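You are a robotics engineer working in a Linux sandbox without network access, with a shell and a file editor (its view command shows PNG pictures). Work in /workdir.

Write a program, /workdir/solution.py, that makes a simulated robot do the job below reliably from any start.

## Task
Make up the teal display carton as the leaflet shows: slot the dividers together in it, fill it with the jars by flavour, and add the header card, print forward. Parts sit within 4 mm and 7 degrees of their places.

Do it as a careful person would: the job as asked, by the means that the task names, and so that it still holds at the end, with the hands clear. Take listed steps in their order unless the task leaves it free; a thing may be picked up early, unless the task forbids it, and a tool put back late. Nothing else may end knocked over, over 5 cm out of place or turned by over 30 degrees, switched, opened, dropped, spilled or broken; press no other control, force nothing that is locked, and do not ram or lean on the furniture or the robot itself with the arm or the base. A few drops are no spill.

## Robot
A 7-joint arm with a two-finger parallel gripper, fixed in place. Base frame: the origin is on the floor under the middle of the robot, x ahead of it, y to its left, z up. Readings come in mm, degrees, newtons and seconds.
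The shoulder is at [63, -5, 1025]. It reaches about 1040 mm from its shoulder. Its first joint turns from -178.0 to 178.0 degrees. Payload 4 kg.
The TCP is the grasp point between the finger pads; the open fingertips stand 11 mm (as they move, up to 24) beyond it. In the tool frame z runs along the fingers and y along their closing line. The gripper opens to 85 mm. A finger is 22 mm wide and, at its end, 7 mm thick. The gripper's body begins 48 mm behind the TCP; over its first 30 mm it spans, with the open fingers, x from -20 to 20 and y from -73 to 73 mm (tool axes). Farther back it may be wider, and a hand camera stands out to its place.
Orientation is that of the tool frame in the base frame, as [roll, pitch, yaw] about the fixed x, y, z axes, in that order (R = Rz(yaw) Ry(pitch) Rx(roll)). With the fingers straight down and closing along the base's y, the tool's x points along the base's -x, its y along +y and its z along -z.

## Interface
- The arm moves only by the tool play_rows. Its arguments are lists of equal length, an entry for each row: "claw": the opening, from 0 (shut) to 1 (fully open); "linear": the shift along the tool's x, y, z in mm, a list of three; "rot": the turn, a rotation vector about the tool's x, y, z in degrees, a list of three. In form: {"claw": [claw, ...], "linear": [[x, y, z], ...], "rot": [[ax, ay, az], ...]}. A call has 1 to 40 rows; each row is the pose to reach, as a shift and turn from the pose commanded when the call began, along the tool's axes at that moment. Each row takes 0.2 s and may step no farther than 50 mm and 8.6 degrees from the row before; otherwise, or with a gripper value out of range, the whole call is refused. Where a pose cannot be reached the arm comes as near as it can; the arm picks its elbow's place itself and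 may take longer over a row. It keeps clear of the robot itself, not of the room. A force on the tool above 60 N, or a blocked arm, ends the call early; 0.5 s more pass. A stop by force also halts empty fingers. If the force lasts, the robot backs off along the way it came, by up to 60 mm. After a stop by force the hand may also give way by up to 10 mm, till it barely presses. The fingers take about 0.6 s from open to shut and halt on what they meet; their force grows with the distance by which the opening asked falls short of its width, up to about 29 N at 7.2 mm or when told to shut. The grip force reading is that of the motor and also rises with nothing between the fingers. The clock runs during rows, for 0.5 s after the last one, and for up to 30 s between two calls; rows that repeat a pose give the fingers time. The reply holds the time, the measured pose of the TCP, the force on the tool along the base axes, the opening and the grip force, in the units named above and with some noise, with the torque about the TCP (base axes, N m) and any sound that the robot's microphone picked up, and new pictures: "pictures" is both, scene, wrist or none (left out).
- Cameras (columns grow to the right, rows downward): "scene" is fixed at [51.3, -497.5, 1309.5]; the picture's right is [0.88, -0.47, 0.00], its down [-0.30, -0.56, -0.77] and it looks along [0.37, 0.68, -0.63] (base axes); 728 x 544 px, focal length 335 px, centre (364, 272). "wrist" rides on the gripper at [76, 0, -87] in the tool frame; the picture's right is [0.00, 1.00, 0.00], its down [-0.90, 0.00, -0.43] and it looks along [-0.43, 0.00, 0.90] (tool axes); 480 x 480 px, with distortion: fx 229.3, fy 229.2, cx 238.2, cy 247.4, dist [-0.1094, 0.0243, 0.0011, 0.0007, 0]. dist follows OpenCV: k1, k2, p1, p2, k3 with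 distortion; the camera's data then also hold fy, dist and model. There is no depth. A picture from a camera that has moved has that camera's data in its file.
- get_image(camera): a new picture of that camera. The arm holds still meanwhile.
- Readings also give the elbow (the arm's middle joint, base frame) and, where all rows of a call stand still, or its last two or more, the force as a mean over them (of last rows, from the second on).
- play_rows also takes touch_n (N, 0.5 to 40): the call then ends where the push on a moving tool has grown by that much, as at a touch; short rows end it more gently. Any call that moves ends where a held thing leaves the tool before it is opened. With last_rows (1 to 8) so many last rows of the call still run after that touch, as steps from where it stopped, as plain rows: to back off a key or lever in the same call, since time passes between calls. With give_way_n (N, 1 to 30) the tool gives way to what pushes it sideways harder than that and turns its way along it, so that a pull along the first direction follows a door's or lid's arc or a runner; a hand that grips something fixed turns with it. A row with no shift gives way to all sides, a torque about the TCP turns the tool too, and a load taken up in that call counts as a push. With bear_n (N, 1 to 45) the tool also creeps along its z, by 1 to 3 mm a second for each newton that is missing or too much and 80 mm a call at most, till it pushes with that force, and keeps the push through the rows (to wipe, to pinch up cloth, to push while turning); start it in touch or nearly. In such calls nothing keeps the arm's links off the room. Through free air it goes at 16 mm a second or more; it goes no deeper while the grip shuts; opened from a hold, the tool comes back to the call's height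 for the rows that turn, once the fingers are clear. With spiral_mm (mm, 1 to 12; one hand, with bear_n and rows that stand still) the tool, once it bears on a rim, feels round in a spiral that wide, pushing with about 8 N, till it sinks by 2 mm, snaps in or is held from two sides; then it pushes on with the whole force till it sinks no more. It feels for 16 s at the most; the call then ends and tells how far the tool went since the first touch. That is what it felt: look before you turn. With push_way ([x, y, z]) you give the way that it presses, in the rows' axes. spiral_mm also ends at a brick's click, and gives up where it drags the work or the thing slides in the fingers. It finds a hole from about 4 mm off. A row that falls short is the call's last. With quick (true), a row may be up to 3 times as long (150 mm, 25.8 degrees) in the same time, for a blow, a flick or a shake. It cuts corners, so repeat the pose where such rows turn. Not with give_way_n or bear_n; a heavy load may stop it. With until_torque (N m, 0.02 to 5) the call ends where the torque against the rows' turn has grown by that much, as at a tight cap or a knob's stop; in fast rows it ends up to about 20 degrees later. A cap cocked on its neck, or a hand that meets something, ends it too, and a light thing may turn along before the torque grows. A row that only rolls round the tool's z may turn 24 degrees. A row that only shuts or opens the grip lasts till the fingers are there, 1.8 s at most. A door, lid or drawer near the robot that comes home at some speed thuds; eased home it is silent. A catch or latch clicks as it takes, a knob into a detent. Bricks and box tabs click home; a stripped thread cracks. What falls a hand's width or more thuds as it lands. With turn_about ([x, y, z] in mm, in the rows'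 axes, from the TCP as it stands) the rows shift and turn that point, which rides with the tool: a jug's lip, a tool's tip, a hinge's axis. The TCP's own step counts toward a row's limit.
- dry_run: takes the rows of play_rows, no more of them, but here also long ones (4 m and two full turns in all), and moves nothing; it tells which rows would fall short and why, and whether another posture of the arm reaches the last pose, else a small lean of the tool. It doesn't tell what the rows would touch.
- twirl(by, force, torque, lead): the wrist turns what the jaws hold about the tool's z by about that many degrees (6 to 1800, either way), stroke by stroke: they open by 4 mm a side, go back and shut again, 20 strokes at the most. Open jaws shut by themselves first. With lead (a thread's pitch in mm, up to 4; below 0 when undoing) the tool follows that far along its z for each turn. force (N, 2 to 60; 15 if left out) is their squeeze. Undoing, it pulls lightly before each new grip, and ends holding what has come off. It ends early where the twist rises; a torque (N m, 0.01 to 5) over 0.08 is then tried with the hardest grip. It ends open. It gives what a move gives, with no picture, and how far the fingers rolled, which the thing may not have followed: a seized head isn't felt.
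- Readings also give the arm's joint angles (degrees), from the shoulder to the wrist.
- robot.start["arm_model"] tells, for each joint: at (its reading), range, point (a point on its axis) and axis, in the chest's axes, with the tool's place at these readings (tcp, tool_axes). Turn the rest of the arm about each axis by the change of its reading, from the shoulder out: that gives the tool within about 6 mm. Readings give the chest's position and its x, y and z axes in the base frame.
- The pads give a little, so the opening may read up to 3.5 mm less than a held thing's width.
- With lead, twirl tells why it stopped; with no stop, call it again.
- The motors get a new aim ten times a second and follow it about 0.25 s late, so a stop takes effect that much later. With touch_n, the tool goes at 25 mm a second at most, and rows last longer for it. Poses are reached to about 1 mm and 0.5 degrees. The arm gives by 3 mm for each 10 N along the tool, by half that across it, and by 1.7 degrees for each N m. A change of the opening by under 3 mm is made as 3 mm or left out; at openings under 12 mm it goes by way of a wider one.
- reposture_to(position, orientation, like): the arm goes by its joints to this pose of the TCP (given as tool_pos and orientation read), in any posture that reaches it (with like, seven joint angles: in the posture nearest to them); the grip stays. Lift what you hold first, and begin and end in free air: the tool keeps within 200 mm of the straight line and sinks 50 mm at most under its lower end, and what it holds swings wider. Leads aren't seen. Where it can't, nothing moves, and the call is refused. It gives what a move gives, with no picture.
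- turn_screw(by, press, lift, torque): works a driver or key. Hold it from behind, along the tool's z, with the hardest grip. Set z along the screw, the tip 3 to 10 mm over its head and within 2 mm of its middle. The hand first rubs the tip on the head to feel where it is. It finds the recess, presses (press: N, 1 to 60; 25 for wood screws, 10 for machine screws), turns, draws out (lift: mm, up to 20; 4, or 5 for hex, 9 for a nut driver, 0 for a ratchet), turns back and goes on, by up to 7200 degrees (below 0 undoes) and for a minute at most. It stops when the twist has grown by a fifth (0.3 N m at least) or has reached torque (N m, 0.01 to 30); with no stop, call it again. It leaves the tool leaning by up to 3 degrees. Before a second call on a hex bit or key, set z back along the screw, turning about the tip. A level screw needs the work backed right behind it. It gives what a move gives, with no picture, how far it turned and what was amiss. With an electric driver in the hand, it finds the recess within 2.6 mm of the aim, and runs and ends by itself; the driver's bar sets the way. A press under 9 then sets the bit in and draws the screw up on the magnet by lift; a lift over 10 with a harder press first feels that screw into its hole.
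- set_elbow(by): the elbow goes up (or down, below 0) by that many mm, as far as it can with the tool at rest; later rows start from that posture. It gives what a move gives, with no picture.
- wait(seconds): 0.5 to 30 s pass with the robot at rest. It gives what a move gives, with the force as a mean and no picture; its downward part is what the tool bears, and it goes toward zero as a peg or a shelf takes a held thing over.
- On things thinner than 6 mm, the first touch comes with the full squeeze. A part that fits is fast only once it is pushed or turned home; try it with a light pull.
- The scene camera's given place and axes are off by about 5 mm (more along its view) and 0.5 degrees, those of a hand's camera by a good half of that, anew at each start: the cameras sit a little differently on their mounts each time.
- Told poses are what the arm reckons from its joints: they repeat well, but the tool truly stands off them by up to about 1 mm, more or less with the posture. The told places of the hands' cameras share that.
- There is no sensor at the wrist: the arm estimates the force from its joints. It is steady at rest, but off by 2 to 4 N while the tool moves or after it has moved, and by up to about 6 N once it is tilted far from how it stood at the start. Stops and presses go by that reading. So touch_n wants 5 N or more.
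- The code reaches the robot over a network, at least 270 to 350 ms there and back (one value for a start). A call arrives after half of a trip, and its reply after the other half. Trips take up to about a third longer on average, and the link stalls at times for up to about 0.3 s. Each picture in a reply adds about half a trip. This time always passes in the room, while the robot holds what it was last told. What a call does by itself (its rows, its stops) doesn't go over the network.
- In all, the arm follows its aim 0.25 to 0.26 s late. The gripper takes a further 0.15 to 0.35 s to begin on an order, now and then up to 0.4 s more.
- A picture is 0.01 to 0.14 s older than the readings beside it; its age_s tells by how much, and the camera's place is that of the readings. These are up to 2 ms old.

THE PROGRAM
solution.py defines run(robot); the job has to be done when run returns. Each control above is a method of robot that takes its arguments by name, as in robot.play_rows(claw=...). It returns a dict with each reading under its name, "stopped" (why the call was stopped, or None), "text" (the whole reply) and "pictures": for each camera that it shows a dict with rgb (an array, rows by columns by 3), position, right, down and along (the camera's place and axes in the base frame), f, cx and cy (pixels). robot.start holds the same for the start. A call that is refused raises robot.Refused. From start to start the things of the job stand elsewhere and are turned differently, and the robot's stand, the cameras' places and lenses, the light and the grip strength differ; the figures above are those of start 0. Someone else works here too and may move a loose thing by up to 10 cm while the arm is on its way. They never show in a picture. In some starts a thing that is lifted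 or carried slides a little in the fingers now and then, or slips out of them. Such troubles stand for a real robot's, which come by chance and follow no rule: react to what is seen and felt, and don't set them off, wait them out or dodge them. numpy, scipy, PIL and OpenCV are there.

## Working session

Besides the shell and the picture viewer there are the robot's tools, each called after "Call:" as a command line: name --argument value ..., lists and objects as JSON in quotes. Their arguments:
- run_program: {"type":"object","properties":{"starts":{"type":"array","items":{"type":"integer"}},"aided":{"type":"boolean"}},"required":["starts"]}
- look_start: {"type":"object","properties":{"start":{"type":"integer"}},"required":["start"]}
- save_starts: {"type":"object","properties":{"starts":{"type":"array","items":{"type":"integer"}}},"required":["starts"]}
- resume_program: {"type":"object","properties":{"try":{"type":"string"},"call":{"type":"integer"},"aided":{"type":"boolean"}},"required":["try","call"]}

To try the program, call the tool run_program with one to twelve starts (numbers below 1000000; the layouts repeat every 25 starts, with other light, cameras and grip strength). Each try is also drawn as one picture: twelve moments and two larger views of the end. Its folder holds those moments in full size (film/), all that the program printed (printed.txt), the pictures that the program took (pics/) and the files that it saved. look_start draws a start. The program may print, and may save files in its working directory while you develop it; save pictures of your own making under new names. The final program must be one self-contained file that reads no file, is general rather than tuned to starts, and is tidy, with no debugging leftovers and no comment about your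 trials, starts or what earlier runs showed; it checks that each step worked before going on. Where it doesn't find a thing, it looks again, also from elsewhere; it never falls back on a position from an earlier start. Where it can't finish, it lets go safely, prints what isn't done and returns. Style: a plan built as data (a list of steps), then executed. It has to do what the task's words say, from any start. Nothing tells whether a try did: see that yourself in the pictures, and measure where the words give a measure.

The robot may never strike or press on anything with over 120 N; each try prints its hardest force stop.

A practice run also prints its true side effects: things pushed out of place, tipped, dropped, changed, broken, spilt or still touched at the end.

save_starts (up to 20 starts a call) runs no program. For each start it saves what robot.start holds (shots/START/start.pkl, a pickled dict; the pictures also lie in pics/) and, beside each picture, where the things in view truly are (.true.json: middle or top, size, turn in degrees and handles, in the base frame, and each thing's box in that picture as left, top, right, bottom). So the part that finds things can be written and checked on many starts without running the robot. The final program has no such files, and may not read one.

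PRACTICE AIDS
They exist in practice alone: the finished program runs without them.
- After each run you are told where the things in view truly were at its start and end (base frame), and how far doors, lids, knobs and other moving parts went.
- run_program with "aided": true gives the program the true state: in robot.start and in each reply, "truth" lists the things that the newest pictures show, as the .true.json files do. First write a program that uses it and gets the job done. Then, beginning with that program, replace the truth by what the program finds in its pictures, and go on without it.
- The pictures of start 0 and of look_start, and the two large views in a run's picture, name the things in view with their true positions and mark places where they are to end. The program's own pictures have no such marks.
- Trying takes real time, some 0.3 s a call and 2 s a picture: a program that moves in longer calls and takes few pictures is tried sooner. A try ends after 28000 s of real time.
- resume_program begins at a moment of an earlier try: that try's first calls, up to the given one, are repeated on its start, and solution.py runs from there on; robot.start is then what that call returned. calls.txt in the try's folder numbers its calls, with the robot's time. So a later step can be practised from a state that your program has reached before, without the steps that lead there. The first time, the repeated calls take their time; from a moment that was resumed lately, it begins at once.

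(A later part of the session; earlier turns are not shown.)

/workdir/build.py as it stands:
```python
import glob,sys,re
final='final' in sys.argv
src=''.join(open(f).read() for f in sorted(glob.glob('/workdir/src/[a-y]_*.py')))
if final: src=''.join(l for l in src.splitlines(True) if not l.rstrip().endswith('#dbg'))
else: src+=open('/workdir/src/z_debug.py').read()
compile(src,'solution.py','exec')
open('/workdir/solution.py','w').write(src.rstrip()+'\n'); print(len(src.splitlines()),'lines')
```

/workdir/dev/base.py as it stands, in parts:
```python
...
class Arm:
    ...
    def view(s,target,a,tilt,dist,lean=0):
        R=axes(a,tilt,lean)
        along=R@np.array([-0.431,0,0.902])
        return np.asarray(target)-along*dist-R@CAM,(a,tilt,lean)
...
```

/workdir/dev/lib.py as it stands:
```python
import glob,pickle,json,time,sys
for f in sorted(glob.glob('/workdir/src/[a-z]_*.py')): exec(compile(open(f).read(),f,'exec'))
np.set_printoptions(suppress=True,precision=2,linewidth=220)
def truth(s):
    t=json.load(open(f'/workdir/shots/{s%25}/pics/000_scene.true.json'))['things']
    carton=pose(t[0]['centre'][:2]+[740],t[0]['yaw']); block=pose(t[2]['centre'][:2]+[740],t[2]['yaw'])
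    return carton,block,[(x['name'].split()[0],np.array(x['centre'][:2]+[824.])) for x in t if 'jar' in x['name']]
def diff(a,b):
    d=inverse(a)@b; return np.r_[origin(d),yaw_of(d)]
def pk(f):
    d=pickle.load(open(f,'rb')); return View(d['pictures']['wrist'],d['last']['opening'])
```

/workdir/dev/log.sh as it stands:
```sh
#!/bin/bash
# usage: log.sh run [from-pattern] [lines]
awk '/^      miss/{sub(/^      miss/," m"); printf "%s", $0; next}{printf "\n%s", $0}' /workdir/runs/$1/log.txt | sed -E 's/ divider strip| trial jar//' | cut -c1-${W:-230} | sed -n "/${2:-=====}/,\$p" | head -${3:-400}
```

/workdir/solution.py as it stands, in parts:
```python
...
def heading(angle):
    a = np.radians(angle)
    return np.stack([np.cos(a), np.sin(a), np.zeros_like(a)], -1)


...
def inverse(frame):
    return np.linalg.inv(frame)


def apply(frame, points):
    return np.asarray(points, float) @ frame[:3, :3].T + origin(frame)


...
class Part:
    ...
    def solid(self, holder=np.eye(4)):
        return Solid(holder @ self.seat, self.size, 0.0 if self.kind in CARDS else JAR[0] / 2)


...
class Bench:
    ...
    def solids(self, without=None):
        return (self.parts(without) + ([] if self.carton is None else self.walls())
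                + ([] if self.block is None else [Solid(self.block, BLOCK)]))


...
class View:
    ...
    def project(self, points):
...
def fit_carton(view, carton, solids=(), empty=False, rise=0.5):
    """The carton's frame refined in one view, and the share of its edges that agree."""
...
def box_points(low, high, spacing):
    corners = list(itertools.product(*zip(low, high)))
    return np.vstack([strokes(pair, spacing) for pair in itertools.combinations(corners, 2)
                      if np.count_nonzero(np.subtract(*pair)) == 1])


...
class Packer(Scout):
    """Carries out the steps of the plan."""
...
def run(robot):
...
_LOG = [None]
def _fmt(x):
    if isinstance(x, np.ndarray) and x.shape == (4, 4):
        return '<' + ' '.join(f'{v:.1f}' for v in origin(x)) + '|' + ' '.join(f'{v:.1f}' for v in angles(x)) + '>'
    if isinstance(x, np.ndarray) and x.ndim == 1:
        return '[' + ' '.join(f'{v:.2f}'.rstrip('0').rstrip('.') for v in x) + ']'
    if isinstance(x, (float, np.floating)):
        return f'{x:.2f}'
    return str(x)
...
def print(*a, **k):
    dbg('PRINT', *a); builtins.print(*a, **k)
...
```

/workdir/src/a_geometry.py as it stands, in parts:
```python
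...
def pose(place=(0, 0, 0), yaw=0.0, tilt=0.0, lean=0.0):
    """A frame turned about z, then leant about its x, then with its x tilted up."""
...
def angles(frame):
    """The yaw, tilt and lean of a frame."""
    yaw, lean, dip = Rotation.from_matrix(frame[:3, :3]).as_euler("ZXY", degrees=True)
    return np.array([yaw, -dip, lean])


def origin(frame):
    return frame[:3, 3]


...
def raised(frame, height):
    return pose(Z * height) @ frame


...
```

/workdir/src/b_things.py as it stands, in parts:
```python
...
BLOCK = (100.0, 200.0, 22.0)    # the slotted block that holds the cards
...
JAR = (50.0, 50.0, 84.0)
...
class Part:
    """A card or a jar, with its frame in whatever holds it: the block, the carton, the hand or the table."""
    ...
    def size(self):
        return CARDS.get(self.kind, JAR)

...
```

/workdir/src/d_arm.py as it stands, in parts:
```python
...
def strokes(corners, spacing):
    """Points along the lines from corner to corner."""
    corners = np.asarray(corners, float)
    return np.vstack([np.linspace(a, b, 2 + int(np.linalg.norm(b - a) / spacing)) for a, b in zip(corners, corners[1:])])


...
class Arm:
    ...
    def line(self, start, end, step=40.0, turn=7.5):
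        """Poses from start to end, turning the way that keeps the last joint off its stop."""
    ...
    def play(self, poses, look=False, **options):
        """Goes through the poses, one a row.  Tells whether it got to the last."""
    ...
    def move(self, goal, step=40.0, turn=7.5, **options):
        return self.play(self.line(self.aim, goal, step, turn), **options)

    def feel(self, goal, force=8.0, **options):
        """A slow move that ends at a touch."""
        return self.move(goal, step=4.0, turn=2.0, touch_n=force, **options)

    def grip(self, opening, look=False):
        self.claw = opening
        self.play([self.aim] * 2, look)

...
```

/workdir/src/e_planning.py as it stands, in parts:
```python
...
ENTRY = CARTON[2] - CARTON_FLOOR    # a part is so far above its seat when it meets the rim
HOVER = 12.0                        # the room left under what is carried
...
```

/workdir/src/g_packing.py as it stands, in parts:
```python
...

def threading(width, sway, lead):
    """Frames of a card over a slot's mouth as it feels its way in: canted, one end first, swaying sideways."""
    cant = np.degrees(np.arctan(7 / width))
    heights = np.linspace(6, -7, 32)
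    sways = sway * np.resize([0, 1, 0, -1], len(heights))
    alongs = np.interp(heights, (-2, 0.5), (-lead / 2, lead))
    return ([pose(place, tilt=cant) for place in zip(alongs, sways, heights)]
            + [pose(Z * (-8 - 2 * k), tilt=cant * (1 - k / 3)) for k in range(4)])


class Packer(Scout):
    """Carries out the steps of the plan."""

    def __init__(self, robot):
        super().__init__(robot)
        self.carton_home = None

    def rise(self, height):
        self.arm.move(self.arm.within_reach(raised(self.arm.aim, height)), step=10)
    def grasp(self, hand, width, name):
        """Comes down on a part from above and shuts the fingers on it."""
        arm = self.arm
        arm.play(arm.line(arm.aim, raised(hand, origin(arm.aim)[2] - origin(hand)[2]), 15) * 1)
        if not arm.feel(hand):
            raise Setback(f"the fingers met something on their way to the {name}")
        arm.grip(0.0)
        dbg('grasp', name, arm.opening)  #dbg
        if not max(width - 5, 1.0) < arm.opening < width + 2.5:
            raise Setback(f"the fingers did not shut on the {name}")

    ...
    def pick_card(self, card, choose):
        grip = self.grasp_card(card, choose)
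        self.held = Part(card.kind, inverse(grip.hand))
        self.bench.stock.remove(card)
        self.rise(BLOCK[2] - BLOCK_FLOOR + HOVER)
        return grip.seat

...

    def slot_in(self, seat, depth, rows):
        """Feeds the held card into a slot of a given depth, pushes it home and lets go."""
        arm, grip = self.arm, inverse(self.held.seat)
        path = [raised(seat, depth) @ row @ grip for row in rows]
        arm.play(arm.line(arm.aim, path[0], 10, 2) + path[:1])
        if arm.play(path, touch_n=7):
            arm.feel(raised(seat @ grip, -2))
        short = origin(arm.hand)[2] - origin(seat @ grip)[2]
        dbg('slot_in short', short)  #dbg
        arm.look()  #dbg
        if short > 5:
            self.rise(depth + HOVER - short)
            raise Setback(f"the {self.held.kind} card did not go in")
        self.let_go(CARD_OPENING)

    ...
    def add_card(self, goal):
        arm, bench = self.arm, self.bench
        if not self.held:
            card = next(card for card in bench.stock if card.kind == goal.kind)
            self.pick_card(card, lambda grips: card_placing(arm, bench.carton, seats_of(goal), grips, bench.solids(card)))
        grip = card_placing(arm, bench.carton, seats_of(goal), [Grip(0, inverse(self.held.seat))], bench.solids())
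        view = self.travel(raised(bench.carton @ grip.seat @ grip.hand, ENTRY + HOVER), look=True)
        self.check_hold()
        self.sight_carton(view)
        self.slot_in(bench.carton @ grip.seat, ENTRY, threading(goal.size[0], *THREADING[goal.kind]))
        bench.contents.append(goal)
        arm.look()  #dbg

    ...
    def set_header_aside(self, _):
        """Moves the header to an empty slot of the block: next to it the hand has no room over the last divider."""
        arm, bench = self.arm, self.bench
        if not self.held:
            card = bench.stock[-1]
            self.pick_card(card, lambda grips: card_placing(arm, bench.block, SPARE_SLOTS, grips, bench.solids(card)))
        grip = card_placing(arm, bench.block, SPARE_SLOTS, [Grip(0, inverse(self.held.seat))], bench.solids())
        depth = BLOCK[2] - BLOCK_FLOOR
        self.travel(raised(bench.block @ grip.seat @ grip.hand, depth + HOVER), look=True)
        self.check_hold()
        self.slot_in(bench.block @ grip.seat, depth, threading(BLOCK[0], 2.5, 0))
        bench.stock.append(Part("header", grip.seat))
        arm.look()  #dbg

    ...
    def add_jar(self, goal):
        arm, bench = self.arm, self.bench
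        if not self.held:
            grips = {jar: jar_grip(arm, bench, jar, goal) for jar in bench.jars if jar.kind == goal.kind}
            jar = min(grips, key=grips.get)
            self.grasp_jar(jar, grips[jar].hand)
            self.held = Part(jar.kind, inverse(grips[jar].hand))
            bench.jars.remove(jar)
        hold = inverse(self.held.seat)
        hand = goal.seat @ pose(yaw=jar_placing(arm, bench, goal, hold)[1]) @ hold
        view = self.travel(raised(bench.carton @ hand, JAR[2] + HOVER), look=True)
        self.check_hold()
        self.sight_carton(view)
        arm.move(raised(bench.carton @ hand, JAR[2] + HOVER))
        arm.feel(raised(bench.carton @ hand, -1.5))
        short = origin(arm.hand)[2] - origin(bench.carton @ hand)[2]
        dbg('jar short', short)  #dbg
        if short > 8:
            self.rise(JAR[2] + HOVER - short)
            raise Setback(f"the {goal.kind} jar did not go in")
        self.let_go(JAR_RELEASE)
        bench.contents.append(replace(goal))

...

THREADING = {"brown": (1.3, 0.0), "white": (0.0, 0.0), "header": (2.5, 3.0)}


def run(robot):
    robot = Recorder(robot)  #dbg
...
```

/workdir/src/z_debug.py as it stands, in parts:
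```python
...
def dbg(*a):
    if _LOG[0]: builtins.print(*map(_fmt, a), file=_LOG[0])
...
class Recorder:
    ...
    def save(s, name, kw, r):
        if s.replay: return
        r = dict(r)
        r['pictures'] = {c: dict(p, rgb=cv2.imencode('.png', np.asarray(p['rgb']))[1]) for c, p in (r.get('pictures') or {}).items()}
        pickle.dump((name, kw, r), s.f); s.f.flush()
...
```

```bash
cd /workdir && cat > dev/rec.py <<'E'
import pickle,cv2,numpy as np,sys,glob
def load(run):
    d=glob.glob(f'/workdir/runs/{run}*')[0] if not glob.glob(f'/workdir/runs/{run}') else f'/workdir/runs/{run}'
    f=open(d+'/replies.pkl','rb'); out=[]
    while True:
        try: out.append(pickle.load(f))
        except Exception: break
    return out
def dec(r):
    r=dict(r); r['pictures']={c:dict(p,rgb=cv2.imdecode(p['rgb'],1)) for c,p in r['pictures'].items()}; return r
if __name__=='__main__':
    # rec.py run cols scale n[@x0,y0,x1,y1] ...
    R=load(sys.argv[1]); cols=int(sys.argv[2]); sc=float(sys.argv[3]); T=[]
    for a in sys.argv[4:]:
        if ':' in a: r,a=a.split(':'); R=load(r)
        n,*c=a.split('@'); im=list(dec(R[int(n)][2])['pictures'].values())[0]['rgb'][:,:,::-1]
        if c: x0,y0,x1,y1=map(int,c[0].split(',')); im=im[y0:y1,x0:x1]
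        im=cv2.resize(im,None,fx=sc,fy=sc,interpolation=cv2.INTER_CUBIC if sc>1 else cv2.INTER_AREA); cv2.putText(im,n,(3,14),0,0.5,(255,0,255),1); T.append(im)
    h=max(t.shape[0] for t in T); w=max(t.shape[1] for t in T); M=np.zeros((h*-(-len(T)//cols),w*cols,3),np.uint8)
    for k,t in enumerate(T): M[k//cols*h:k//cols*h+t.shape[0],k%cols*w:k%cols*w+t.shape[1]]=t
    cv2.imwrite('/workdir/dev/m.png',M)
E
python3 dev/rec.py 009 3 1 17 22 25; tail -25 runs/008_start15/calls.txt | tr '\n' ';'
```

```text
16 54.0 s play_rows;17 59.0 s play_rows;18 60.5 s play_rows;19 63.2 s play_rows;20 64.8 s play_rows;21 66.3 s play_rows;22 70.9 s play_rows;23 72.6 s play_rows;24 80.7 s play_rows;25 83.5 s play_rows;26 83.8 s get_image;27 85.6 s play_rows;28 87.5 s play_rows;29 87.8 s get_image;30 92.5 s play_rows;31 97.2 s play_rows;32 98.8 s play_rows;33 101.5 s play_rows;34 103.1 s play_rows;35 104.5 s play_rows;36 109.1 s play_rows;37 110.7 s play_rows;38 118.6 s play_rows;39 119.0 s get_image;40 120.4 s play_rows;
```

View /workdir/dev/m.png

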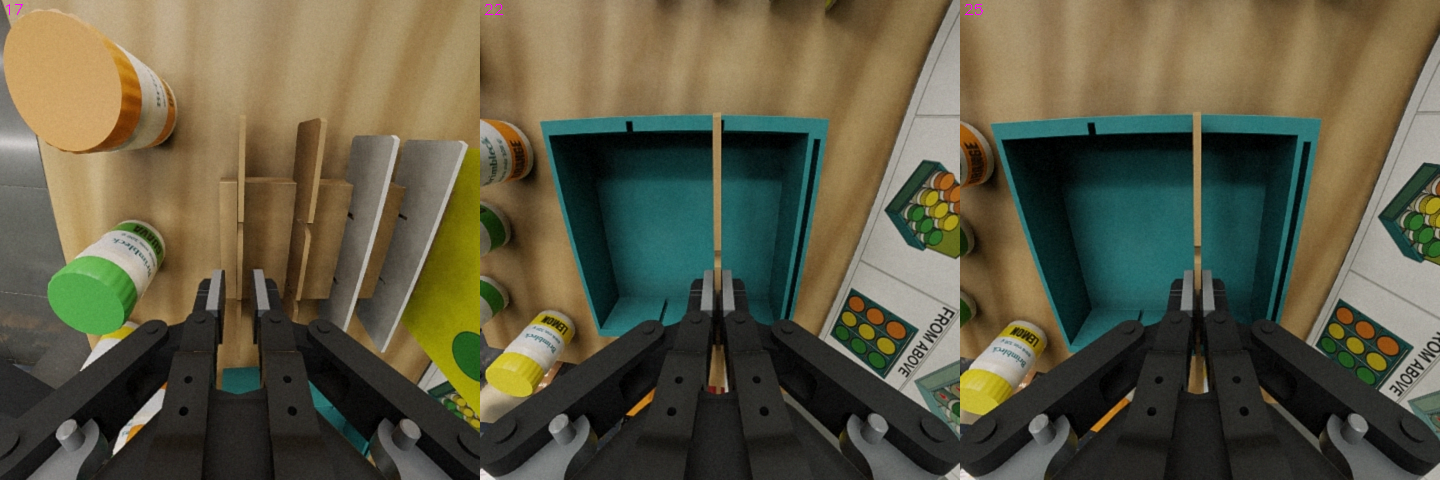

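```bash
cd /workdir && cat > dev/replay.py <<'E'
from lib import *
import lib, rec
class Done(BaseException): pass
class Replay:
    class Refused(Exception): pass
    def __init__(s,run,stop=10**9):
        s.R=rec.load(run); s.start=rec.dec(s.R[0][2]); s.n=0; s.stop=stop
    def __getattr__(s,name):
        def call(**kw):
            if s.n>=s.stop or s.n+1>=len(s.R): raise Done
            s.n+=1
            if s.R[s.n][0]!=name: print('DIVERGED at',s.n,name,s.R[s.n][0]); raise Done
            return rec.dec(s.R[s.n][2])
        return call
def upto(run,n,own=True,log=False):
    """the Packer of the run's own program, just before call n+1"""
    d=(glob.glob(f'/workdir/runs/{run}') or glob.glob(f'/workdir/runs/{run}*'))[0]
    import types
    m=types.ModuleType('sol'); sys.modules['sol']=m
    exec(compile(open(d+'/solution.py' if own else '/workdir/solution.py').read(),'sol','exec'),m.__dict__)
    box=[]; old=m.Packer.__init__
    def init(s,r): box.append(s); old(s,r)
    m.Packer.__init__=init
    if log: m._LOG[0]=sys.stdout
    try: m.run(Replay(run,n))
    except Done: pass
    return box[0]
def overlay(view,solids,box=None,sc=3,pts=()):
    x0,y0,x1,y1=box or (0,0,view.rgb.shape[1],view.rgb.shape[0])
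    im=cv2.resize(view.rgb[y0:y1,x0:x1,::-1].astype(np.uint8),None,fx=sc,fy=sc,interpolation=cv2.INTER_CUBIC)
    def dot(P,c):
        for p in (view.project(P)-(x0,y0)+0.5)*sc-0.5:
            if 0<=p[0]<im.shape[1]-1 and 0<=p[1]<im.shape[0]-1: im[int(round(p[1])),int(round(p[0]))]=c
    for s in solids:
        w,d,h=s.size
        P=np.vstack([heading(np.arange(0,360,2.))*w/2+Z*z for z in (0,h)]) if s.rounding else box_points((-w/2,-d/2,0),(w/2,d/2,h),0.7)
        dot(apply(s.frame,P),(255,0,255))
    for P in pts: dot(P,(0,255,255))
    return im
def save(*ims,cols=9):
    h=max(t.shape[0] for t in ims); w=max(t.shape[1] for t in ims); cols=min(cols,len(ims)); M=np.zeros((h*-(-len(ims)//cols),w*cols,3),np.uint8)
    for k,t in enumerate(ims): M[k//cols*h:k//cols*h+t.shape[0],k%cols*w:k%cols*w+t.shape[1]]=t
    cv2.imwrite('/workdir/dev/m.png',M)
E
cd dev && cat > t4.py <<'E'
from replay import *
ims=[]
p=upto('009',16); ims.append(overlay(p.arm.view,p.bench.solids(),(90,130,190,260),5))
for n in (22,25):
    p=upto('009',n); v=p.arm.view; h=p.held.solid(p.arm.hand)
    c,q=fit_carton(v,p.bench.carton,[h],True); print(diff(p.bench.carton,c),q,lib._fmt(inverse(c)@h.frame))
    g=[apply(c,box_points((-90,y-2,54),(-84,y+2,54.01),.5)) for y in (24.5,-32.5)]
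    ims.append(overlay(v,[h],(205,95,265,160),10,g))
save(*ims)
E
python3 t4.py
```

```text
[ 0.    0.    0.56 -0.  ] 1.0 <-0.1 23.2 65.7|0.2 0.0 0.0>
[ 0.94 -0.59  0.61  0.07] 1.0 <-2.0 25.0 45.6|-0.1 1.0 -0.1>
```

View /workdir/dev/m.png

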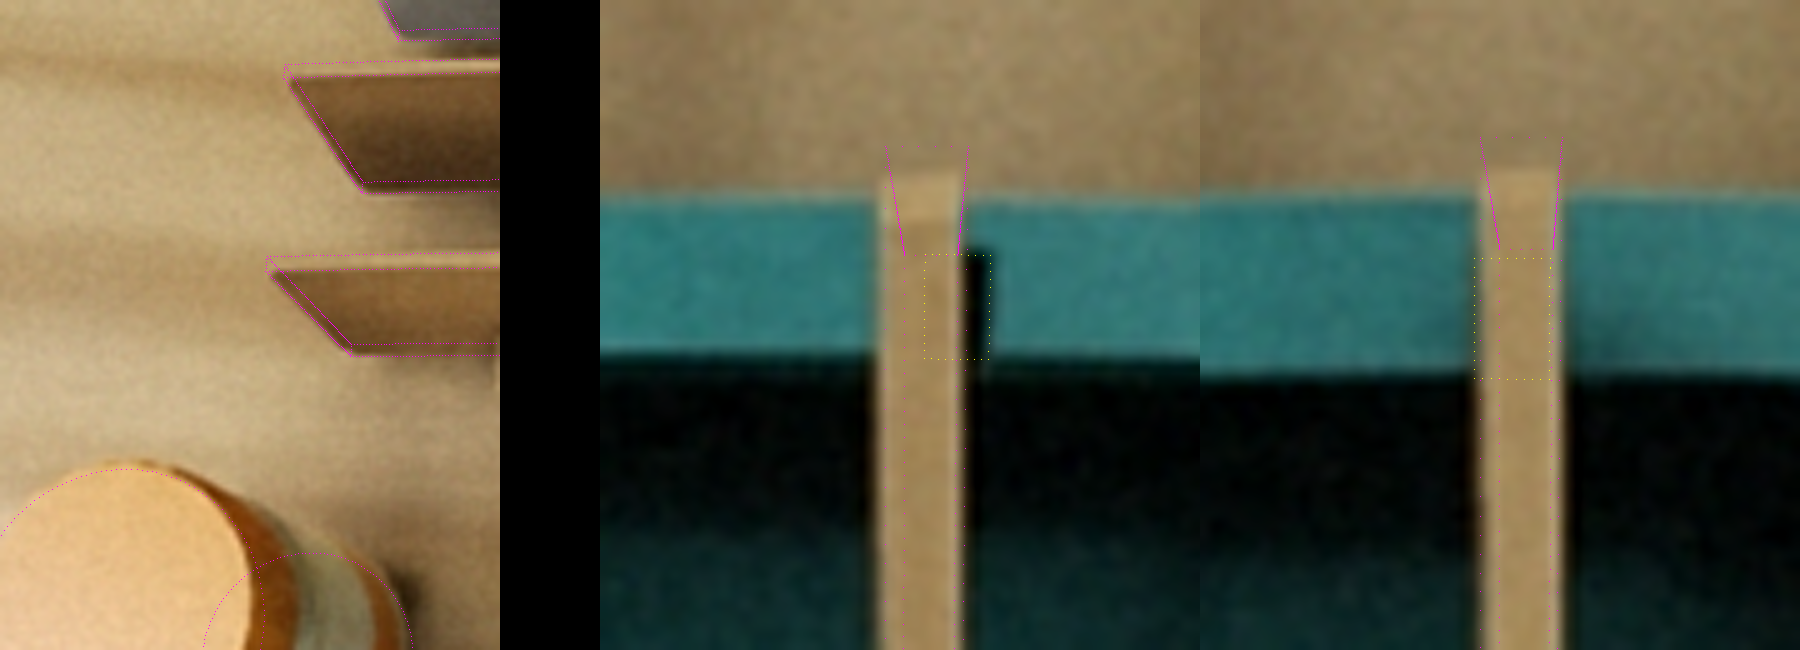

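```bash
cd /workdir && python3 dev/rec.py 009 2 5 22@200,100,275,300 25@200,100,275,300; cd dev; cat > t4.py <<'E'
from replay import *
R=rec.load('009')
for n in (22,25):
    im=rec.dec(R[n][2])['pictures']['wrist']['rgb'].astype(float)[...,0]
    o=[]
    for y in (120,140,160,180,200,220,235):
        r=im[y-4:y+5,222:255].mean(0); lo=(r[:6].mean()+r[-6:].mean())/2; hi=r[13:17].mean(); w=(r-lo)/(hi-lo)
        k=np.where(w>.5)[0]; a,b=k[0],k[-1]
        o.append((b+(w[b]-.5)/(w[b]-w[b+1]))-(a-(w[a]-.5)/(w[a]-w[a-1])))
    print(np.array(o))
for n in (22,23,24,26): print(R[n][2]['text'][:420].replace('\n',' | ')); print([t for t in R[n][2]['truth'] if 'brown' in t['name']][:1])
print(R[24][2].keys())
E
python3 t4.py
```

```text
[8.28 8.65 8.35 8.04 7.78 7.64 7.51]
[8.18 8.45 8.1  7.73 7.58 7.41 7.18]
time: 71.1 | tool_pos: [581.6, -183.9, 858.6] | orientation: [180.0, 0.0, 57.1] | wrist_force: [0.4, 0.4, 0.5] | mean force: [0.48, 0.34, 0.26] | ft_torque: [-0.01, -0.01, -0.02] | opening: 2.7 | gripper_force: 38.3 | joint angles: [-38.1, 48.1, -35.4, 78.0, 29.0, 62.9, 55.6] | elbow: [300.9, -197.0, 1308.1] | joints allow a turn about the tool's z of: [290.0, -140.0] | chest position: [0.1, -0.1, 1024.8] | chest axes: [[1.0, 0.0, 0.0], [0.
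[{'name': 'brown divider strip', 'centre': [581.0, -184.0, 831.0], 'size': [178.0, 3.0, 50.0], 'yaw': -123.0, 'tilt': 0, 'foot_top_z': [806.0, 857.0]}]
time: 72.7 | tool_pos: [583.6, -182.4, 852.2] | orientation: [-179.9, 2.4, 57.1] | wrist_force: [-0.6, -0.4, 0.9] | ft_torque: [0.16, -0.11, -0.04] | opening: 2.7 | gripper_force: 39.0 | joint angles: [-35.7, 48.8, -33.8, 77.2, 30.3, 63.9, 54.0] | elbow: [312.0, -187.9, 1304.0] | joints allow a turn about the tool's z of: [290.0, -140.0] | chest position: [0.1, -0.1, 1024.8] | chest axes: [[1.0, 0.0, 0.0], [0.0, 1.0, 0.0], [0.0, 0.0, 1.0]
[{'name': 'brown divider strip', 'centre': [583.0, -184.0, 825.0], 'size': [178.0, 3.0, 50.0], 'yaw': -123.0, 'tilt': 3, 'foot_top_z': [796.0, 854.0]}]
time: 80.9 | tool_pos: [583.8, -183.0, 838.5] | orientation: [-179.9, 1.0, 56.9] | wrist_force: [-0.4, -0.6, -0.7] | ft_torque: [0.08, -0.09, 0.03] | opening: 2.7 | gripper_force: 38.3 | joint angles: [-37.1, 50.0, -34.8, 78.4, 31.0, 61.5, 53.7] | elbow: [311.0, -198.0, 1298.1] | joints allow a turn about the tool's z of: [290.0, -140.0] | chest position: [0.1, -0.1, 1024.8] | chest axes: [[1.0, 0.0, 0.0], [0.0, 1.0, 0.0], [0.0, 0.0, 1.0]
[{'name': 'brown divider strip', 'centre': [583.0, -184.0, 812.0], 'size': [178.0, 3.0, 50.0], 'yaw': -123.0, 'tilt': 6, 'foot_top_z': [778.0, 845.0]}]
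time: 82.8 | tool_pos: [584.0, -183.2, 859.2] | orientation: [180.0, 1.0, 56.9] | wrist_force: [-0.3, 0.0, -0.9] | ft_torque: [0.02, -0.17, -0.23] | opening: 2.7 | gripper_force: 38.9 | joint angles: [-37.2, 48.4, -35.4, 77.2, 30.0, 64.0, 54.5] | elbow: [304.9, -193.9, 1307.1] | joints allow a turn about the tool's z of: [290.0, -140.0] | chest position: [0.1, -0.1, 1024.8] | chest axes: [[1.0, 0.0, 0.0], [0.0, 1.0, 0.0], [0.0, 0.0, 1.0]]
[{'name': 'brown divider strip', 'centre': [583.0, -184.0, 833.0], 'size': [178.0, 3.0, 50.0], 'yaw': -123.0, 'tilt': 6, 'foot_top_z': [799.0, 866.0]}]
dict_keys(['stopped', 'text', 'time', 'tool_pos', 'orientation', 'wrist_force', 'ft_torque', 'opening', 'gripper_force', 'joint angles', 'elbow', "joints allow a turn about the tool's z of", 'chest position', 'chest axes', 'stopped in row 36', 'truth', 'pictures'])
```

View /workdir/dev/m.png

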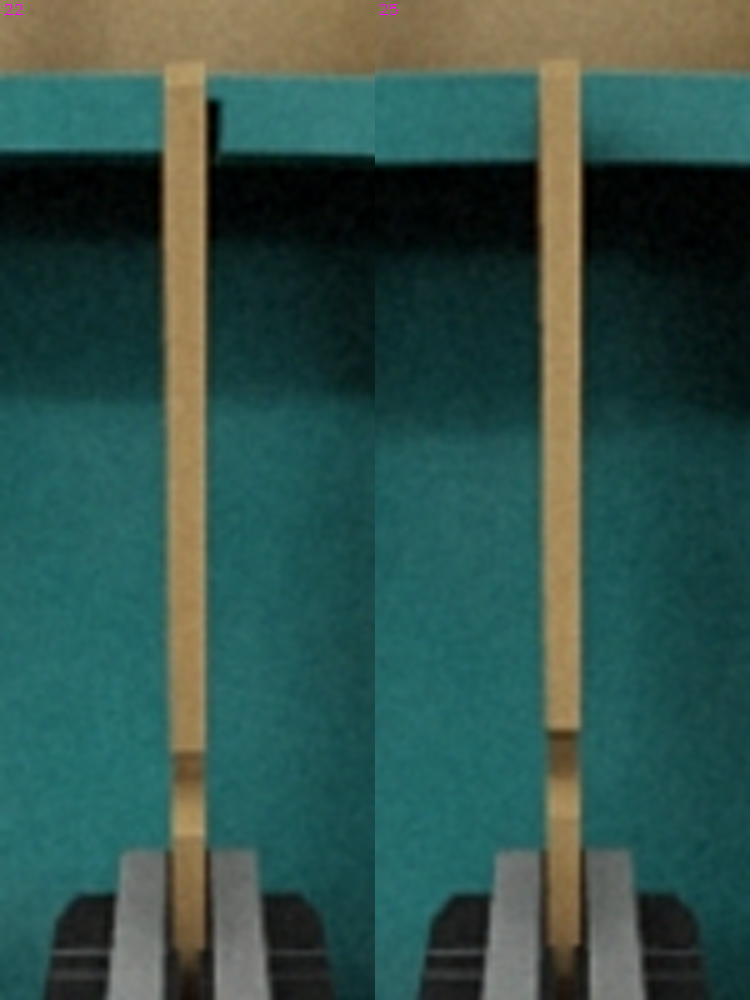

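```bash
cd /workdir && python3 - <<'E'
p='src/g_packing.py'; s=open(p).read()
a=s.index('def threading'); b=s.index('class Packer')
s=s[:a]+'''# How a card feels its way into a slot.  Each point is (along, across, above, cant) from the slot's mouth.
# At the first the card is squared on the rim beside the slot; then it slides across until it catches.
INTO_GROOVES = ((0, -2.5, 0, 0), (0, -2.5, -1, 0), (0, 2, -2.5, 0), (1.5, 0, -3, 0), (-1.5, 0, -4, 0), (0, 0, -6, 0))
INTO_NOTCHES = ((9, 8, 0, 0), (9, 8, 2, 0), (0, 0, 2, 0), (1.5, 0, -1, 0), (-1.5, 0, -2, 0), (0, 0, -4, 0))
INTO_SLOT = ((3, -3, 0, 0), (3, -3, 3, 2.5), (3, 4, 0, 2.5), (3, 0, -1, 2.5), (-1.5, 0, -2, 2.5),
             (-1.5, 0, -6, 2.5), (0, 0, -9, 0))
WAYS_IN = {"brown": INTO_GROOVES, "white": INTO_NOTCHES, "header": INTO_SLOT}


'''+s[b:]
s=s.replace('''THREADING = {"brown": (1.3, 0.0), "white": (0.0, 0.0), "header": (2.5, 3.0)}


''','')
s=s.replace('''        arm.play(arm.line(arm.aim, raised(hand, origin(arm.aim)[2] - origin(hand)[2]), 15) * 1)
        if not arm.feel(hand):''','''        if not arm.lower(hand):''')
a=s.index('    def slot_in'); b=s.index("        short = origin(arm.hand)[2] - origin(seat @ grip)[2]")
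s=s[:a]+'''    def slot_in(self, seat, depth):
        """Feeds the held card into a slot of a given depth, pushes it home and lets go."""
        arm, grip, way = self.arm, inverse(self.held.seat), WAYS_IN[self.held.kind]
        beside = raised(seat, depth) @ pose(way[0][:3]) @ grip
        touched = not arm.lower(raised(beside, -4), step=1.2, force=5)
        sag = origin(arm.hand)[2] - origin(beside)[2] if touched else 0.0
        dbg('squared', touched, sag)  #dbg
        path = [raised(seat, depth + sag) @ pose(point[:3], tilt=point[3]) @ grip for point in strokes(way, 0.6)]
        if arm.play(path, touch_n=16):
            arm.feel(raised(seat @ grip, -3))
'''+s[b:]
s=s.replace(", ENTRY, threading(goal.size[0], *THREADING[goal.kind]))",", ENTRY)").replace(", depth, threading(BLOCK[0], 2.5, 0))",", depth)")
s=s.replace('''        arm.move(raised(bench.carton @ hand, JAR[2] + HOVER))
        arm.feel(raised(bench.carton @ hand, -1.5))
''','''        arm.lower(raised(bench.carton @ hand, -1.5))
''')
s=s.replace('''        self.held = Part(card.kind, inverse(grip.hand))
''','''        hand = inverse(self.bench.block @ card.seat) @ self.arm.hand
        self.held = Part(card.kind, inverse(pose(origin(hand) * (1, 0, 1), angles(grip.hand)[0], angles(hand)[1])))
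''')
open(p,'w').write(s)
p='src/d_arm.py'; s=open(p).read()
s=s.replace('''    def grip(self, opening''','''    def lower(self, goal, step=4.0, force=8.0):
        """Goes over a goal and slowly down to it, ending at a touch."""
        over = raised(goal, origin(self.aim)[2] - origin(goal)[2])
        return self.play(self.line(self.aim, over, 4.0, 2.0) + [over] + self.line(over, goal, step), touch_n=force)

    def grip(self, opening''')
open(p,'w').write(s)
E
python3 build.py
```

```text
1335 lines
```

Call:
run_program --starts '[15,1,5]' --aided true

```text
start 15: the program ran to its end; ended at 84 s after 25 calls; force stops 0; side effects: dm long0 is still touched; picture: runs/010_start15/film.png
truly, at the start (base frame, mm): display carton middle [563.0, -170.0, 767.0], turned -124.0 degrees; brown divider strip middle [665.0, 82.0, 771.0], turned -130.0 degrees; white divider strip middle [728.0, 29.0, 771.0], turned -130.0 degrees; brown divider strip middle [696.0, 56.0, 771.0], turned -130.0 degrees; white divider strip middle [759.0, 3.0, 771.0], turned -130.0 degrees; header card middle [789.0, -22.0, 821.0], turned -130.0 degrees; orange trial jar middle [674.0, 201.0, 782.0], turned 178.0 degrees; orange trial jar middle [465.0, -16.0, 782.0], turned -53.0 degrees; orange trial jar middle [424.0, -263.0, 782.0], turned -54.0 degrees; lemon trial jar middle [492.0, 67.0, 782.0], turned -34.0 degrees; lemon trial jar middle [337.0, -179.0, 782.0], turned -163.0 degrees; lemon trial jar middle [514.0, -347.0, 782.0], turned 53.0 degrees; guava trial jar middle [590.0, 132.0, 782.0], turned 179.0 degrees; guava trial jar middle [384.0, -46.0, 782.0], turned -135.0 degrees; guava trial jar middle [301.0, -97.0, 782.0], turned -116.0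 degrees; slotted block middle [730.0, 28.0, 751.0], turned -130.0 degrees
truly, at the end (base frame, mm): display carton middle [564.0, -171.0, 767.0], turned -124.0 degrees; brown divider strip middle [583.0, -184.0, 826.0], turned -123.0 degrees; header card middle [789.0, -22.0, 821.0], turned -130.0 degrees; orange trial jar middle [674.0, 201.0, 782.0], turned 178.0 degrees; orange trial jar middle [465.0, -16.0, 782.0], turned -53.0 degrees; orange trial jar middle [424.0, -263.0, 782.0], turned -54.0 degrees; lemon trial jar middle [492.0, 67.0, 782.0], turned -34.0 degrees; lemon trial jar middle [337.0, -179.0, 782.0], turned -163.0 degrees; lemon trial jar middle [514.0, -347.0, 782.0], turned 53.0 degrees; guava trial jar middle [590.0, 132.0, 782.0], turned 179.0 degrees; guava trial jar middle [384.0, -46.0, 782.0], turned -135.0 degrees; guava trial jar middle [301.0, -97.0, 782.0], turned -116.0 degrees; drink mix display leaflet middle [801.0, -296.0, 873.0], turned -130.0 degrees; slotted block middle [730.0, 28.0, 751.0], turned -130.0 degrees
Could not slot in the back brown divider: the brown card did not go in

start 1: the program ran to its end; ended at 50 s after 14 calls; force stops 0; side effects: none; picture: runs/010_start1/film.png
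truly, at the start (base frame, mm): display carton middle [620.0, -198.0, 767.0], turned -144.0 degrees; brown divider strip middle [749.0, 72.0, 771.0], turned -166.0 degrees; white divider strip middle [768.0, -7.0, 771.0], turned -166.0 degrees; brown divider strip middle [759.0, 33.0, 771.0], turned -166.0 degrees; white divider strip middle [778.0, -47.0, 771.0], turned -166.0 degrees; header card middle [788.0, -85.0, 821.0], turned -166.0 degrees; orange trial jar middle [716.0, 178.0, 782.0], turned -51.0 degrees; orange trial jar middle [476.0, -43.0, 782.0], turned -47.0 degrees; orange trial jar middle [486.0, -304.0, 782.0], turned -25.0 degrees; lemon trial jar middle [520.0, 44.0, 782.0], turned 25.0 degrees; lemon trial jar middle [371.0, -237.0, 782.0], turned -71.0 degrees; lemon trial jar middle [576.0, -389.0, 782.0], turned -28.0 degrees; guava trial jar middle [577.0, 92.0, 782.0], turned -43.0 degrees; guava trial jar middle [397.0, -148.0, 782.0], turned -55.0 degrees; guava trial jar middle [301.0, -180.0, 782.0], turned 164.0 degrees
truly, at the end (base frame, mm): display carton middle [620.0, -198.0, 767.0], turned -144.0 degrees; brown divider strip middle [749.0, 72.0, 771.0], turned -166.0 degrees; white divider strip middle [768.0, -7.0, 771.0], turned -166.0 degrees; brown divider strip middle [759.0, 33.0, 771.0], turned -166.0 degrees; white divider strip middle [778.0, -47.0, 771.0], turned -166.0 degrees; header card middle [788.0, -85.0, 821.0], turned -166.0 degrees; orange trial jar middle [716.0, 178.0, 782.0], turned -51.0 degrees; orange trial jar middle [476.0, -43.0, 782.0], turned -47.0 degrees; orange trial jar middle [486.0, -304.0, 782.0], turned -25.0 degrees; lemon trial jar middle [520.0, 44.0, 782.0], turned 25.0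 degrees; lemon trial jar middle [371.0, -237.0, 782.0], turned -71.0 degrees; lemon trial jar middle [576.0, -389.0, 782.0], turned -28.0 degrees; guava trial jar middle [577.0, 92.0, 782.0], turned -43.0 degrees; guava trial jar middle [397.0, -148.0, 782.0], turned -55.0 degrees; guava trial jar middle [301.0, -180.0, 782.0], turned 164.0 degrees; slotted block middle [769.0, -10.0, 751.0], turned -166.0 degrees
Could not slot in the back brown divider: the brown card is not where it was

start 5: the program ran to its end; ended at 199 s after 61 calls; force stops 0; side effects: none; picture: runs/010_start5/film.png
truly, at the start (base frame, mm): display carton middle [623.0, 327.0, 767.0], turned -44.0 degrees; brown divider strip middle [413.0, 461.0, 771.0], turned -39.0 degrees; white divider strip middle [465.0, 524.0, 771.0], turned -39.0 degrees; brown divider strip middle [439.0, 492.0, 771.0], turned -39.0 degrees; white divider strip middle [491.0, 556.0, 771.0], turned -39.0 degrees; header card middle [516.0, 586.0, 821.0], turned -39.0 degrees; orange trial jar middle [329.0, 604.0, 782.0], turned -29.0 degrees; orange trial jar middle [491.0, 220.0, 782.0], turned 22.0 degrees; orange trial jar middle [774.0, 232.0, 782.0], turned -145.0 degrees; lemon trial jar middle [425.0, 284.0, 782.0], turned 51.0 degrees; lemon trial jar middle [652.0, 159.0, 782.0], turned 45.0 degrees; lemon trial jar middle [840.0, 285.0, 782.0], turned 47.0 degrees; guava trial jar middle [344.0, 338.0, 782.0], turned 149.0 degrees; guava trial jar middle [562.0, 180.0, 782.0], turned 33.0 degrees; guava trial jar middle [626.0, 71.0, 782.0], turned -140.0 degrees; wing nut middle [205.0, 658.0, 749.0], turned -25.0 degrees
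truly, at the end (base frame, mm): display carton middle [622.0, 327.0, 767.0], turned -44.0 degrees; brown divider strip middle [639.0, 345.0, 769.0], turned 136.0 degrees; white divider strip middle [599.0, 344.0, 769.0], turned -133.0 degrees; brown divider strip middle [600.0, 304.0, 769.0], turned 136.0 degrees; white divider strip middle [471.0, 520.0, 771.0], turned -59.0 degrees; header card middle [502.0, 539.0, 821.0], turned -59.0 degrees; orange trial jar middle [329.0, 604.0, 782.0], turned -29.0 degrees; orange trial jar middle [491.0, 220.0, 782.0], turned 22.0 degrees; orange trial jar middle [774.0, 232.0, 782.0], turned -145.0 degrees; lemon trial jar middle [425.0, 284.0, 782.0], turned 51.0 degrees; lemon trial jar middle [652.0, 159.0, 782.0], turned 45.0 degrees; lemon trial jar middle [840.0, 285.0, 782.0], turned 47.0 degrees; guava trial jar middle [344.0, 338.0, 782.0], turned 149.0 degrees; guava trial jar middle [562.0, 180.0, 782.0], turned 33.0 degrees; guava trial jar middle [626.0, 71.0, 782.0], turned -140.0 degrees; slotted block middle [438.0, 500.0, 751.0], turned -59.0 degrees
Could not set the header aside to make room for the hand: the header card is not where it was
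```

```bash
cd /workdir; ls runs
```

```text
002_start1
004_start22
005_start15
006_start12
006_start5
006_start8
007_start15
008_start15
009_start15
010_start1
010_start15
010_start5
```

```bash
cd /workdir; dev/log.sh 010_start15 "grasp brown" | sed -E 's/ q \[[^]]*\]//'; echo; grep -E "note_block|sight_block|calib" runs/010_start1/log.txt; echo; dev/log.sh 010_start5 "slot in the back" | grep -vE "^  #[0-9]+ (get_i|play_ [0-9]+  )" | sed -E 's/ q \[[^]]*\]//; s/: the force on the tool changed by as much as was ask//'
```

```text
grasp brown card 2.70
  #20 play_ 3  t66 [665.1 82.5 826.5] F [0 0 -1.5] op 2.70  
      TRUE brown (665.0, 82.0, 800.0) -130.00 0
      TRUE white (727.0, 30.0, 771.0) -130.00 0 m [0.07 0.22 0.63] [0.15 0 0.16]
  #21 play_ 18 P t70 [582.1 -183.3 858] F [-0.9 -0.3 -0.1] op 2.70  
      TRUE brown (582.0, -184.0, 831.0) -123.00 0 m [0.13 0.71 0] [-0.2 -0.1 -0.15]
sight_carton <562.3 -171.4 740.2|-123.2 -0.0 0.0> moved <0.0 0.7 0.4|-0.0 -0.0 0.0> 1.00
  #22 play_ 16 T t75 [580.9 -183.5 845.9] F [-1.8 -0.9 1.1] op 2.70 stopped in row 16: the force on the tool changed by as much as was ask 
      TRUE display carton (563.0, -171.0, 767.0) -124.00 0
      TRUE brown (580.0, -184.0, 819.0) -123.00 0 m [-0.64 -0.23 3.9] [-0.2 0 -0.14]
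squared True -0.10
  #23 play_ 31 T t82 [583.6 -183.5 845.1] F [-2.2 -1.4 9.7] op 2.70  
      TRUE display carton (564.0, -171.0, 767.0) -124.00 0
      TRUE brown (583.0, -184.0, 818.0) -123.00 0 m [0.83 0.01 5.2] [-0.1 0.1 -0.04]
slot_in short 49.10
  #24 get_image P
  #25 play_ 2  t83 [583.2 -184 852.2] F [-1.4 -0.6 -1.7] op 2.70  
      TRUE brown (582.0, -184.0, 825.0) -123.00 0 m [-0.63 0.07 -5.8] [0.3 -0 -0.1]
PRINT Could not slot in the back brown divider: the brown card did not go in

calibrated [0.84 -2.72 0.67] [-0.09 0.17 -0.33] <620.0 -197.0 740.3|-143.6 -0.0 0.0> 0.77 [0.88 0.95 0.99 0.97 0.95 0.97]
note_block <769.6 -5.3 740.3|-165.7 -0.0 0.0> [0.78 0.76 0.93 0.94 0.55]
sight_block <769.2 -6.4 740.3|-165.6 -0.0 0.0> moved <0.7 0.9 0.0|0.1 -0.0 0.0> [0.25 0.71 1 1 0.82] [-0.13 -0.03 0.11 0.08 -0.03]

===== slot in the back brown divider
  #14 play_ 12 P t47 [397.4 373.5 892.5] F [0.5 0 0.5] op 14.80   m [0.23 0.24 0.2] [0.08 -0.08 -0.25]
sight_block <463.8 523.9 739.4|-39.0 -0.0 0.0> moved <-0.2 0.6 0.0|0.2 -0.0 0.0> [0.96 0.88 1 1 0.93] [0.08 0.13 -0.09 -0.02 -0.1]
  #15 play_ 13 P t51 [411.8 460.7 831.4] F [0.2 -1.4 -0.2] op 14.80   m [0.66 -0.21 -0.02] [0.1 -0 -0.16]
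sight_block <463.4 524.4 739.4|-39.2 -0.0 0.0> moved <-0.6 0.2 0.0|-0.2 -0.0 0.0> [0.97 0.84 1 1 0.87] [0.21 -0.12 -0.05 -0.06 0.02]
  #16 play_ 11 T t54 [411.9 460.7 797.4] F [-0.5 -0.5 0.1] op 14.80   m [-0.08 -0.09 -0.02] [0.1 0 0.01]
grasp brown card 2.80
      TRUE brown (412.0, 461.0, 799.0) -39.00 0
      TRUE white (491.0, 555.0, 771.0) -39.00 0
      TRUE header card (515.0, 586.0, 821.0) -39.00 2 m [0.04 -0.01 0.05] [0.06 0 0]
  #19 play_ 36 P t66 [639.3 344.7 857.3] F [0.5 -0.4 0.4] op 2.80  
      TRUE brown (639.0, 345.0, 831.0) 136.00 0 m [-0.17 0.01 -0.3] [0 -0.1 0.13]
sight_carton <622.9 326.6 739.4|-43.8 -0.0 0.0> moved <0.4 0.1 -0.0|-0.0 -0.0 0.0> 0.90
  #20 play_ 16 T t70 [642.2 346.9 844.9] F [-0.6 0 3.8] op 2.80  
      TRUE brown (642.0, 347.0, 819.0) 136.00 0 m [-0.02 1.03 3.3] [0.1 0 0.14]
squared False 0.00
  #21 play_ 31 T t77 [639.5 344.3 838.9] F [-0.1 -0.5 -0.6] op 2.80  
      TRUE brown (640.0, 344.0, 813.0) 136.00 0 m [-0.17 -0.21 -0.7] [0 -0.1 0.14]
  #22 play_ 12 T t80 [640.2 344.7 795.2] F [-0.5 -0.8 5.6] op 2.80  
      TRUE brown (640.0, 345.0, 769.0) 136.00 0 m [0.06 0.56 2.6] [0.1 0 0.14]
slot_in short -0.40
===== slot in the front brown divider
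  #27 play_ 21 P t90 [423.4 406.7 892] F [0 -0.8 -0.8] op 14.80   m [0.29 0.11 -0.39] [0.05 -0.08 0.1]
sight_block <463.6 523.6 739.4|-39.0 -0.0 0.0> moved <0.6 -0.5 0.0|0.2 -0.0 0.0> [0.71 1 1 0.68] [-0.16 -0.03 0.06 -0.07]
  #28 play_ 13 P t94 [437.6 492.4 831.2] F [0.3 -1.6 -0.6] op 14.80   m [0.42 -0.41 -0.22] [-0.1 0.1 -0.28]
sight_block <463.3 524.1 739.4|-39.2 -0.0 0.0> moved <-0.5 0.2 0.0|-0.2 -0.0 0.0> [0.8 1 1 0.72] [-0.17 0.02 0.02 -0.08]
  #29 play_ 11 T t98 [437.1 492.8 796.3] F [0.2 -1.1 1.6] op 14.80   m [0.36 -0.2 -1.12] [-0.1 0.1 -0.06]
grasp brown card 2.80
      TRUE brown (438.0, 492.0, 799.0) -39.00 0
      TRUE header card (515.0, 585.0, 821.0) -39.00 2 m [0.47 0.22 -0.4] [-0.06 0.06 -0.04]
  #32 play_ 36 P t109 [600.9 302.7 856.1] F [1 -1.8 0.4] op 2.80  
      TRUE brown (600.0, 304.0, 830.0) 136.00 0 m [0.24 0.04 -0.6] [-0 0.1 0.24]
sight_carton <622.3 326.8 739.2|-43.5 -0.0 0.0> moved <-0.6 -0.2 -0.3|0.4 -0.0 0.0> 0.94
  #33 play_ 16 T t113 [602.4 305.1 844.7] F [-0.4 -0.1 1] op 2.80 stopped in row 16 
      TRUE brown (602.0, 306.0, 819.0) 136.00 0 m [0.1 0.52 4] [0 0.1 -0.11]
squared True 0.00
  #34 play_ 31 T t120 [600.2 303.2 838.1] F [-0.4 -1.9 -0.2] op 2.80  
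      TRUE display carton (622.0, 327.0, 767.0) -44.00 0
      TRUE brown (599.0, 304.0, 812.0) 136.00 0 m [-0.18 0.13 -0.6] [0.1 0.1 -0.11]
  #35 play_ 12 T t124 [600.3 302.9 794.7] F [-2.2 -0.4 5.7] op 2.80  
      TRUE brown (639.0, 345.0, 769.0) 136.00 0
      TRUE brown (600.0, 304.0, 769.0) 136.00 0 m [0.09 -0.02 3] [0 0.1 -0.11]
slot_in short 0.00
      TRUE brown (599.0, 304.0, 769.0) 136.00 0 m [-0 -0.08 2.4] [0 0.08 -0.09]
===== bring the header within reach
block_draw 38 -21
  #40 play_ 21 P t134 [449.3 437.5 891.3] F [1 -2.6 -0.2] op 14.80   m [-0.54 -0.03 -0.77] [-0.13 -0.18 -0.05]
sight_block <463.6 523.6 739.4|-39.0 -0.0 0.0> moved <0.6 -0.2 0.0|0.2 -0.0 0.0> [1 1 0.84] [0.06 0.11 -0.21]
  #41 play_ 13 P t138 [462.8 522.7 829.7] F [-0.5 -0.9 -1.1] op 14.80   m [0.16 1.21 -1.72] [0.3 -0 -0.06]
sight_block <463.5 523.8 739.4|-39.2 -0.0 0.0> moved <-0.3 0.1 0.0|-0.1 -0.0 0.0> [1 1 0.86] [0.11 -0.05 -0.1]
  #42 play_ 11 T t141 [463.1 523.8 796.1] F [0.8 0.2 1.3] op 14.80   m [0.37 0.26 -1.32] [0.3 0 0.05]
      TRUE white (464.0, 523.0, 771.0) -39.00 0 m [0.41 -0.09 -0.76] [0.14 -0 -0.06]
grasp white card 2.80
  #44 play_ 13 T t147 [435.1 498.3 797.2] F [0.4 0.7 -1.1] op 3.20  
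      TRUE white (436.0, 498.0, 772.0) -59.00 0
      TRUE white (471.0, 520.0, 771.0) -59.00 0
      TRUE header card (502.0, 539.0, 821.0) -59.00 4 m [-0.47 0.26 -0.22] [-0.3 -0 0.55]
      TRUE white (436.0, 498.0, 771.0) -59.00 0 m [-0.42 0.12 -0.28] [-0.24 0 -0.06]
===== slot in the left white divider
  #47 play_ 21 P t155 [332.6 497.8 878.8] F [-0.8 -1.5 -1.5] op 14.80   m [-0.53 0.08 0.16] [-0 0.02 -0]
sight_block <435.2 498.3 739.4|-58.8 -0.0 0.0> moved <0.2 -0.2 0.0|0.8 -0.0 0.0> [0.89 1 0.41] [0.57 -0.3 -0.32]
  #48 play_ 21 P t161 [435.4 497.2 831.5] F [0.4 0.2 0.9] op 14.80   m [-0.45 0.43 0.08] [0.2 -0 -0.01]
sight_block <435.2 498.4 739.4|-58.7 -0.0 0.0> moved <-0.1 0.1 0.0|0.1 -0.0 0.0> [0.9 1 0.7] [0.83 -0.51 -0.37]
  #49 play_ 11 T t164 [435.6 497.2 796.5] F [-0.9 -0.5 1.5] op 14.80   m [-0.43 0.31 -0.92] [0.2 -0 -0.08]
grasp white card 2.80
      TRUE white (436.0, 498.0, 800.0) -59.00 0 m [0.2 0.29 0.43] [0.13 -0 -0.05]
  #52 play_ 19 P t172 [599.5 343.7 857.1] F [0.8 -0.6 1.1] op 2.80  
      TRUE white (600.0, 344.0, 831.0) -133.00 0 m [0.84 -0.36 0.2] [0.1 0.1 0.29]
sight_carton <621.7 327.0 739.6|-43.4 -0.0 0.0> moved <-0.6 -0.3 0.2|0.1 -0.0 0.0> 0.96
  #53 play_ 18 T t177 [598.5 332.2 844.5] F [0.1 0 5.8] op 2.80  
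      TRUE white (599.0, 332.0, 819.0) -133.00 0 m [1.11 -0.12 3.6] [0.1 0 0.21]
squared False 0.00
  #54 play_ 40 T t186 [598.1 344.8 841.6] F [0.4 -1.8 0.7] op 2.80  
      TRUE white (599.0, 345.0, 816.0) -133.00 0 m [-0.01 0.83 -1.47] [0.1 0.1 0.21]
  #55 play_ 7 T t188 [598.9 343.8 840.7] F [0.6 0.8 -0.5] op 2.80  
      TRUE white (599.0, 344.0, 815.0) -133.00 0 m [0.82 -0.44 -0.2] [0.1 0.1 0.21]
  #56 play_ 13 T t191 [598.5 343.9 794.6] F [1.3 -0.9 4.2] op 2.80  
      TRUE white (599.0, 344.0, 769.0) -133.00 0 m [0.61 -0.08 2.7] [0.1 0 0.21]
slot_in short -0.30
===== set the header aside to make room for the hand
  #61 play_ 11 P t199 [417.7 489 976.9] F [1.1 -0.9 0] op 14.80   m [-0.82 0.68 -1.92] [-0.2 -0.08 -0.15]
sight_block <435.1 497.0 739.4|-58.3 -0.0 0.0> moved <1.1 -0.8 0.0|0.5 -0.0 0.0> [0.97 0.31] [-0.49 -0.38]
PRINT Could not set the header aside to make room for the hand: the header card is not where it was
```

```bash
cd /workdir/dev && cat > t4.py <<'E'
from replay import *
ims=[]
for n in (21,24):
    p=upto('010_start15',n); v=p.arm.view; h=p.held.solid(v.told@inverse(p.arm.mount))
    c,q=fit_carton(v,p.bench.carton,[h],True); print(diff(p.bench.carton,c),q,lib._fmt(inverse(c)@h.frame))
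    g=[apply(c,box_points((-90,y-2,54),(-84,y+2,54.01),.5)) for y in (24.5,-32.5)]
    ims.append(overlay(v,[h],(215,95,265,160),7,g))
p=upto('010_start1',14); ims.append(overlay(p.arm.view,p.bench.solids(),(80,40,400,300),2))
p=upto('010_start5',61); ims.append(overlay(p.arm.view,p.bench.solids(),(110,80,380,340),2))
save(np.hstack([i[:455] for i in ims]))
E
python3 t4.py
```

```text
[ 0.   -0.    0.36  0.  ] 1.0 <0.8 23.5 65.7|-0.1 0.1 0.1>
[-0.59  1.91 -0.26 -0.04] 1.0 <0.6 22.6 53.5|-0.0 0.2 0.0>
Could not slot in the back brown divider: the brown card is not where it was
Could not set the header aside to make room for the hand: the header card is not where it was
```

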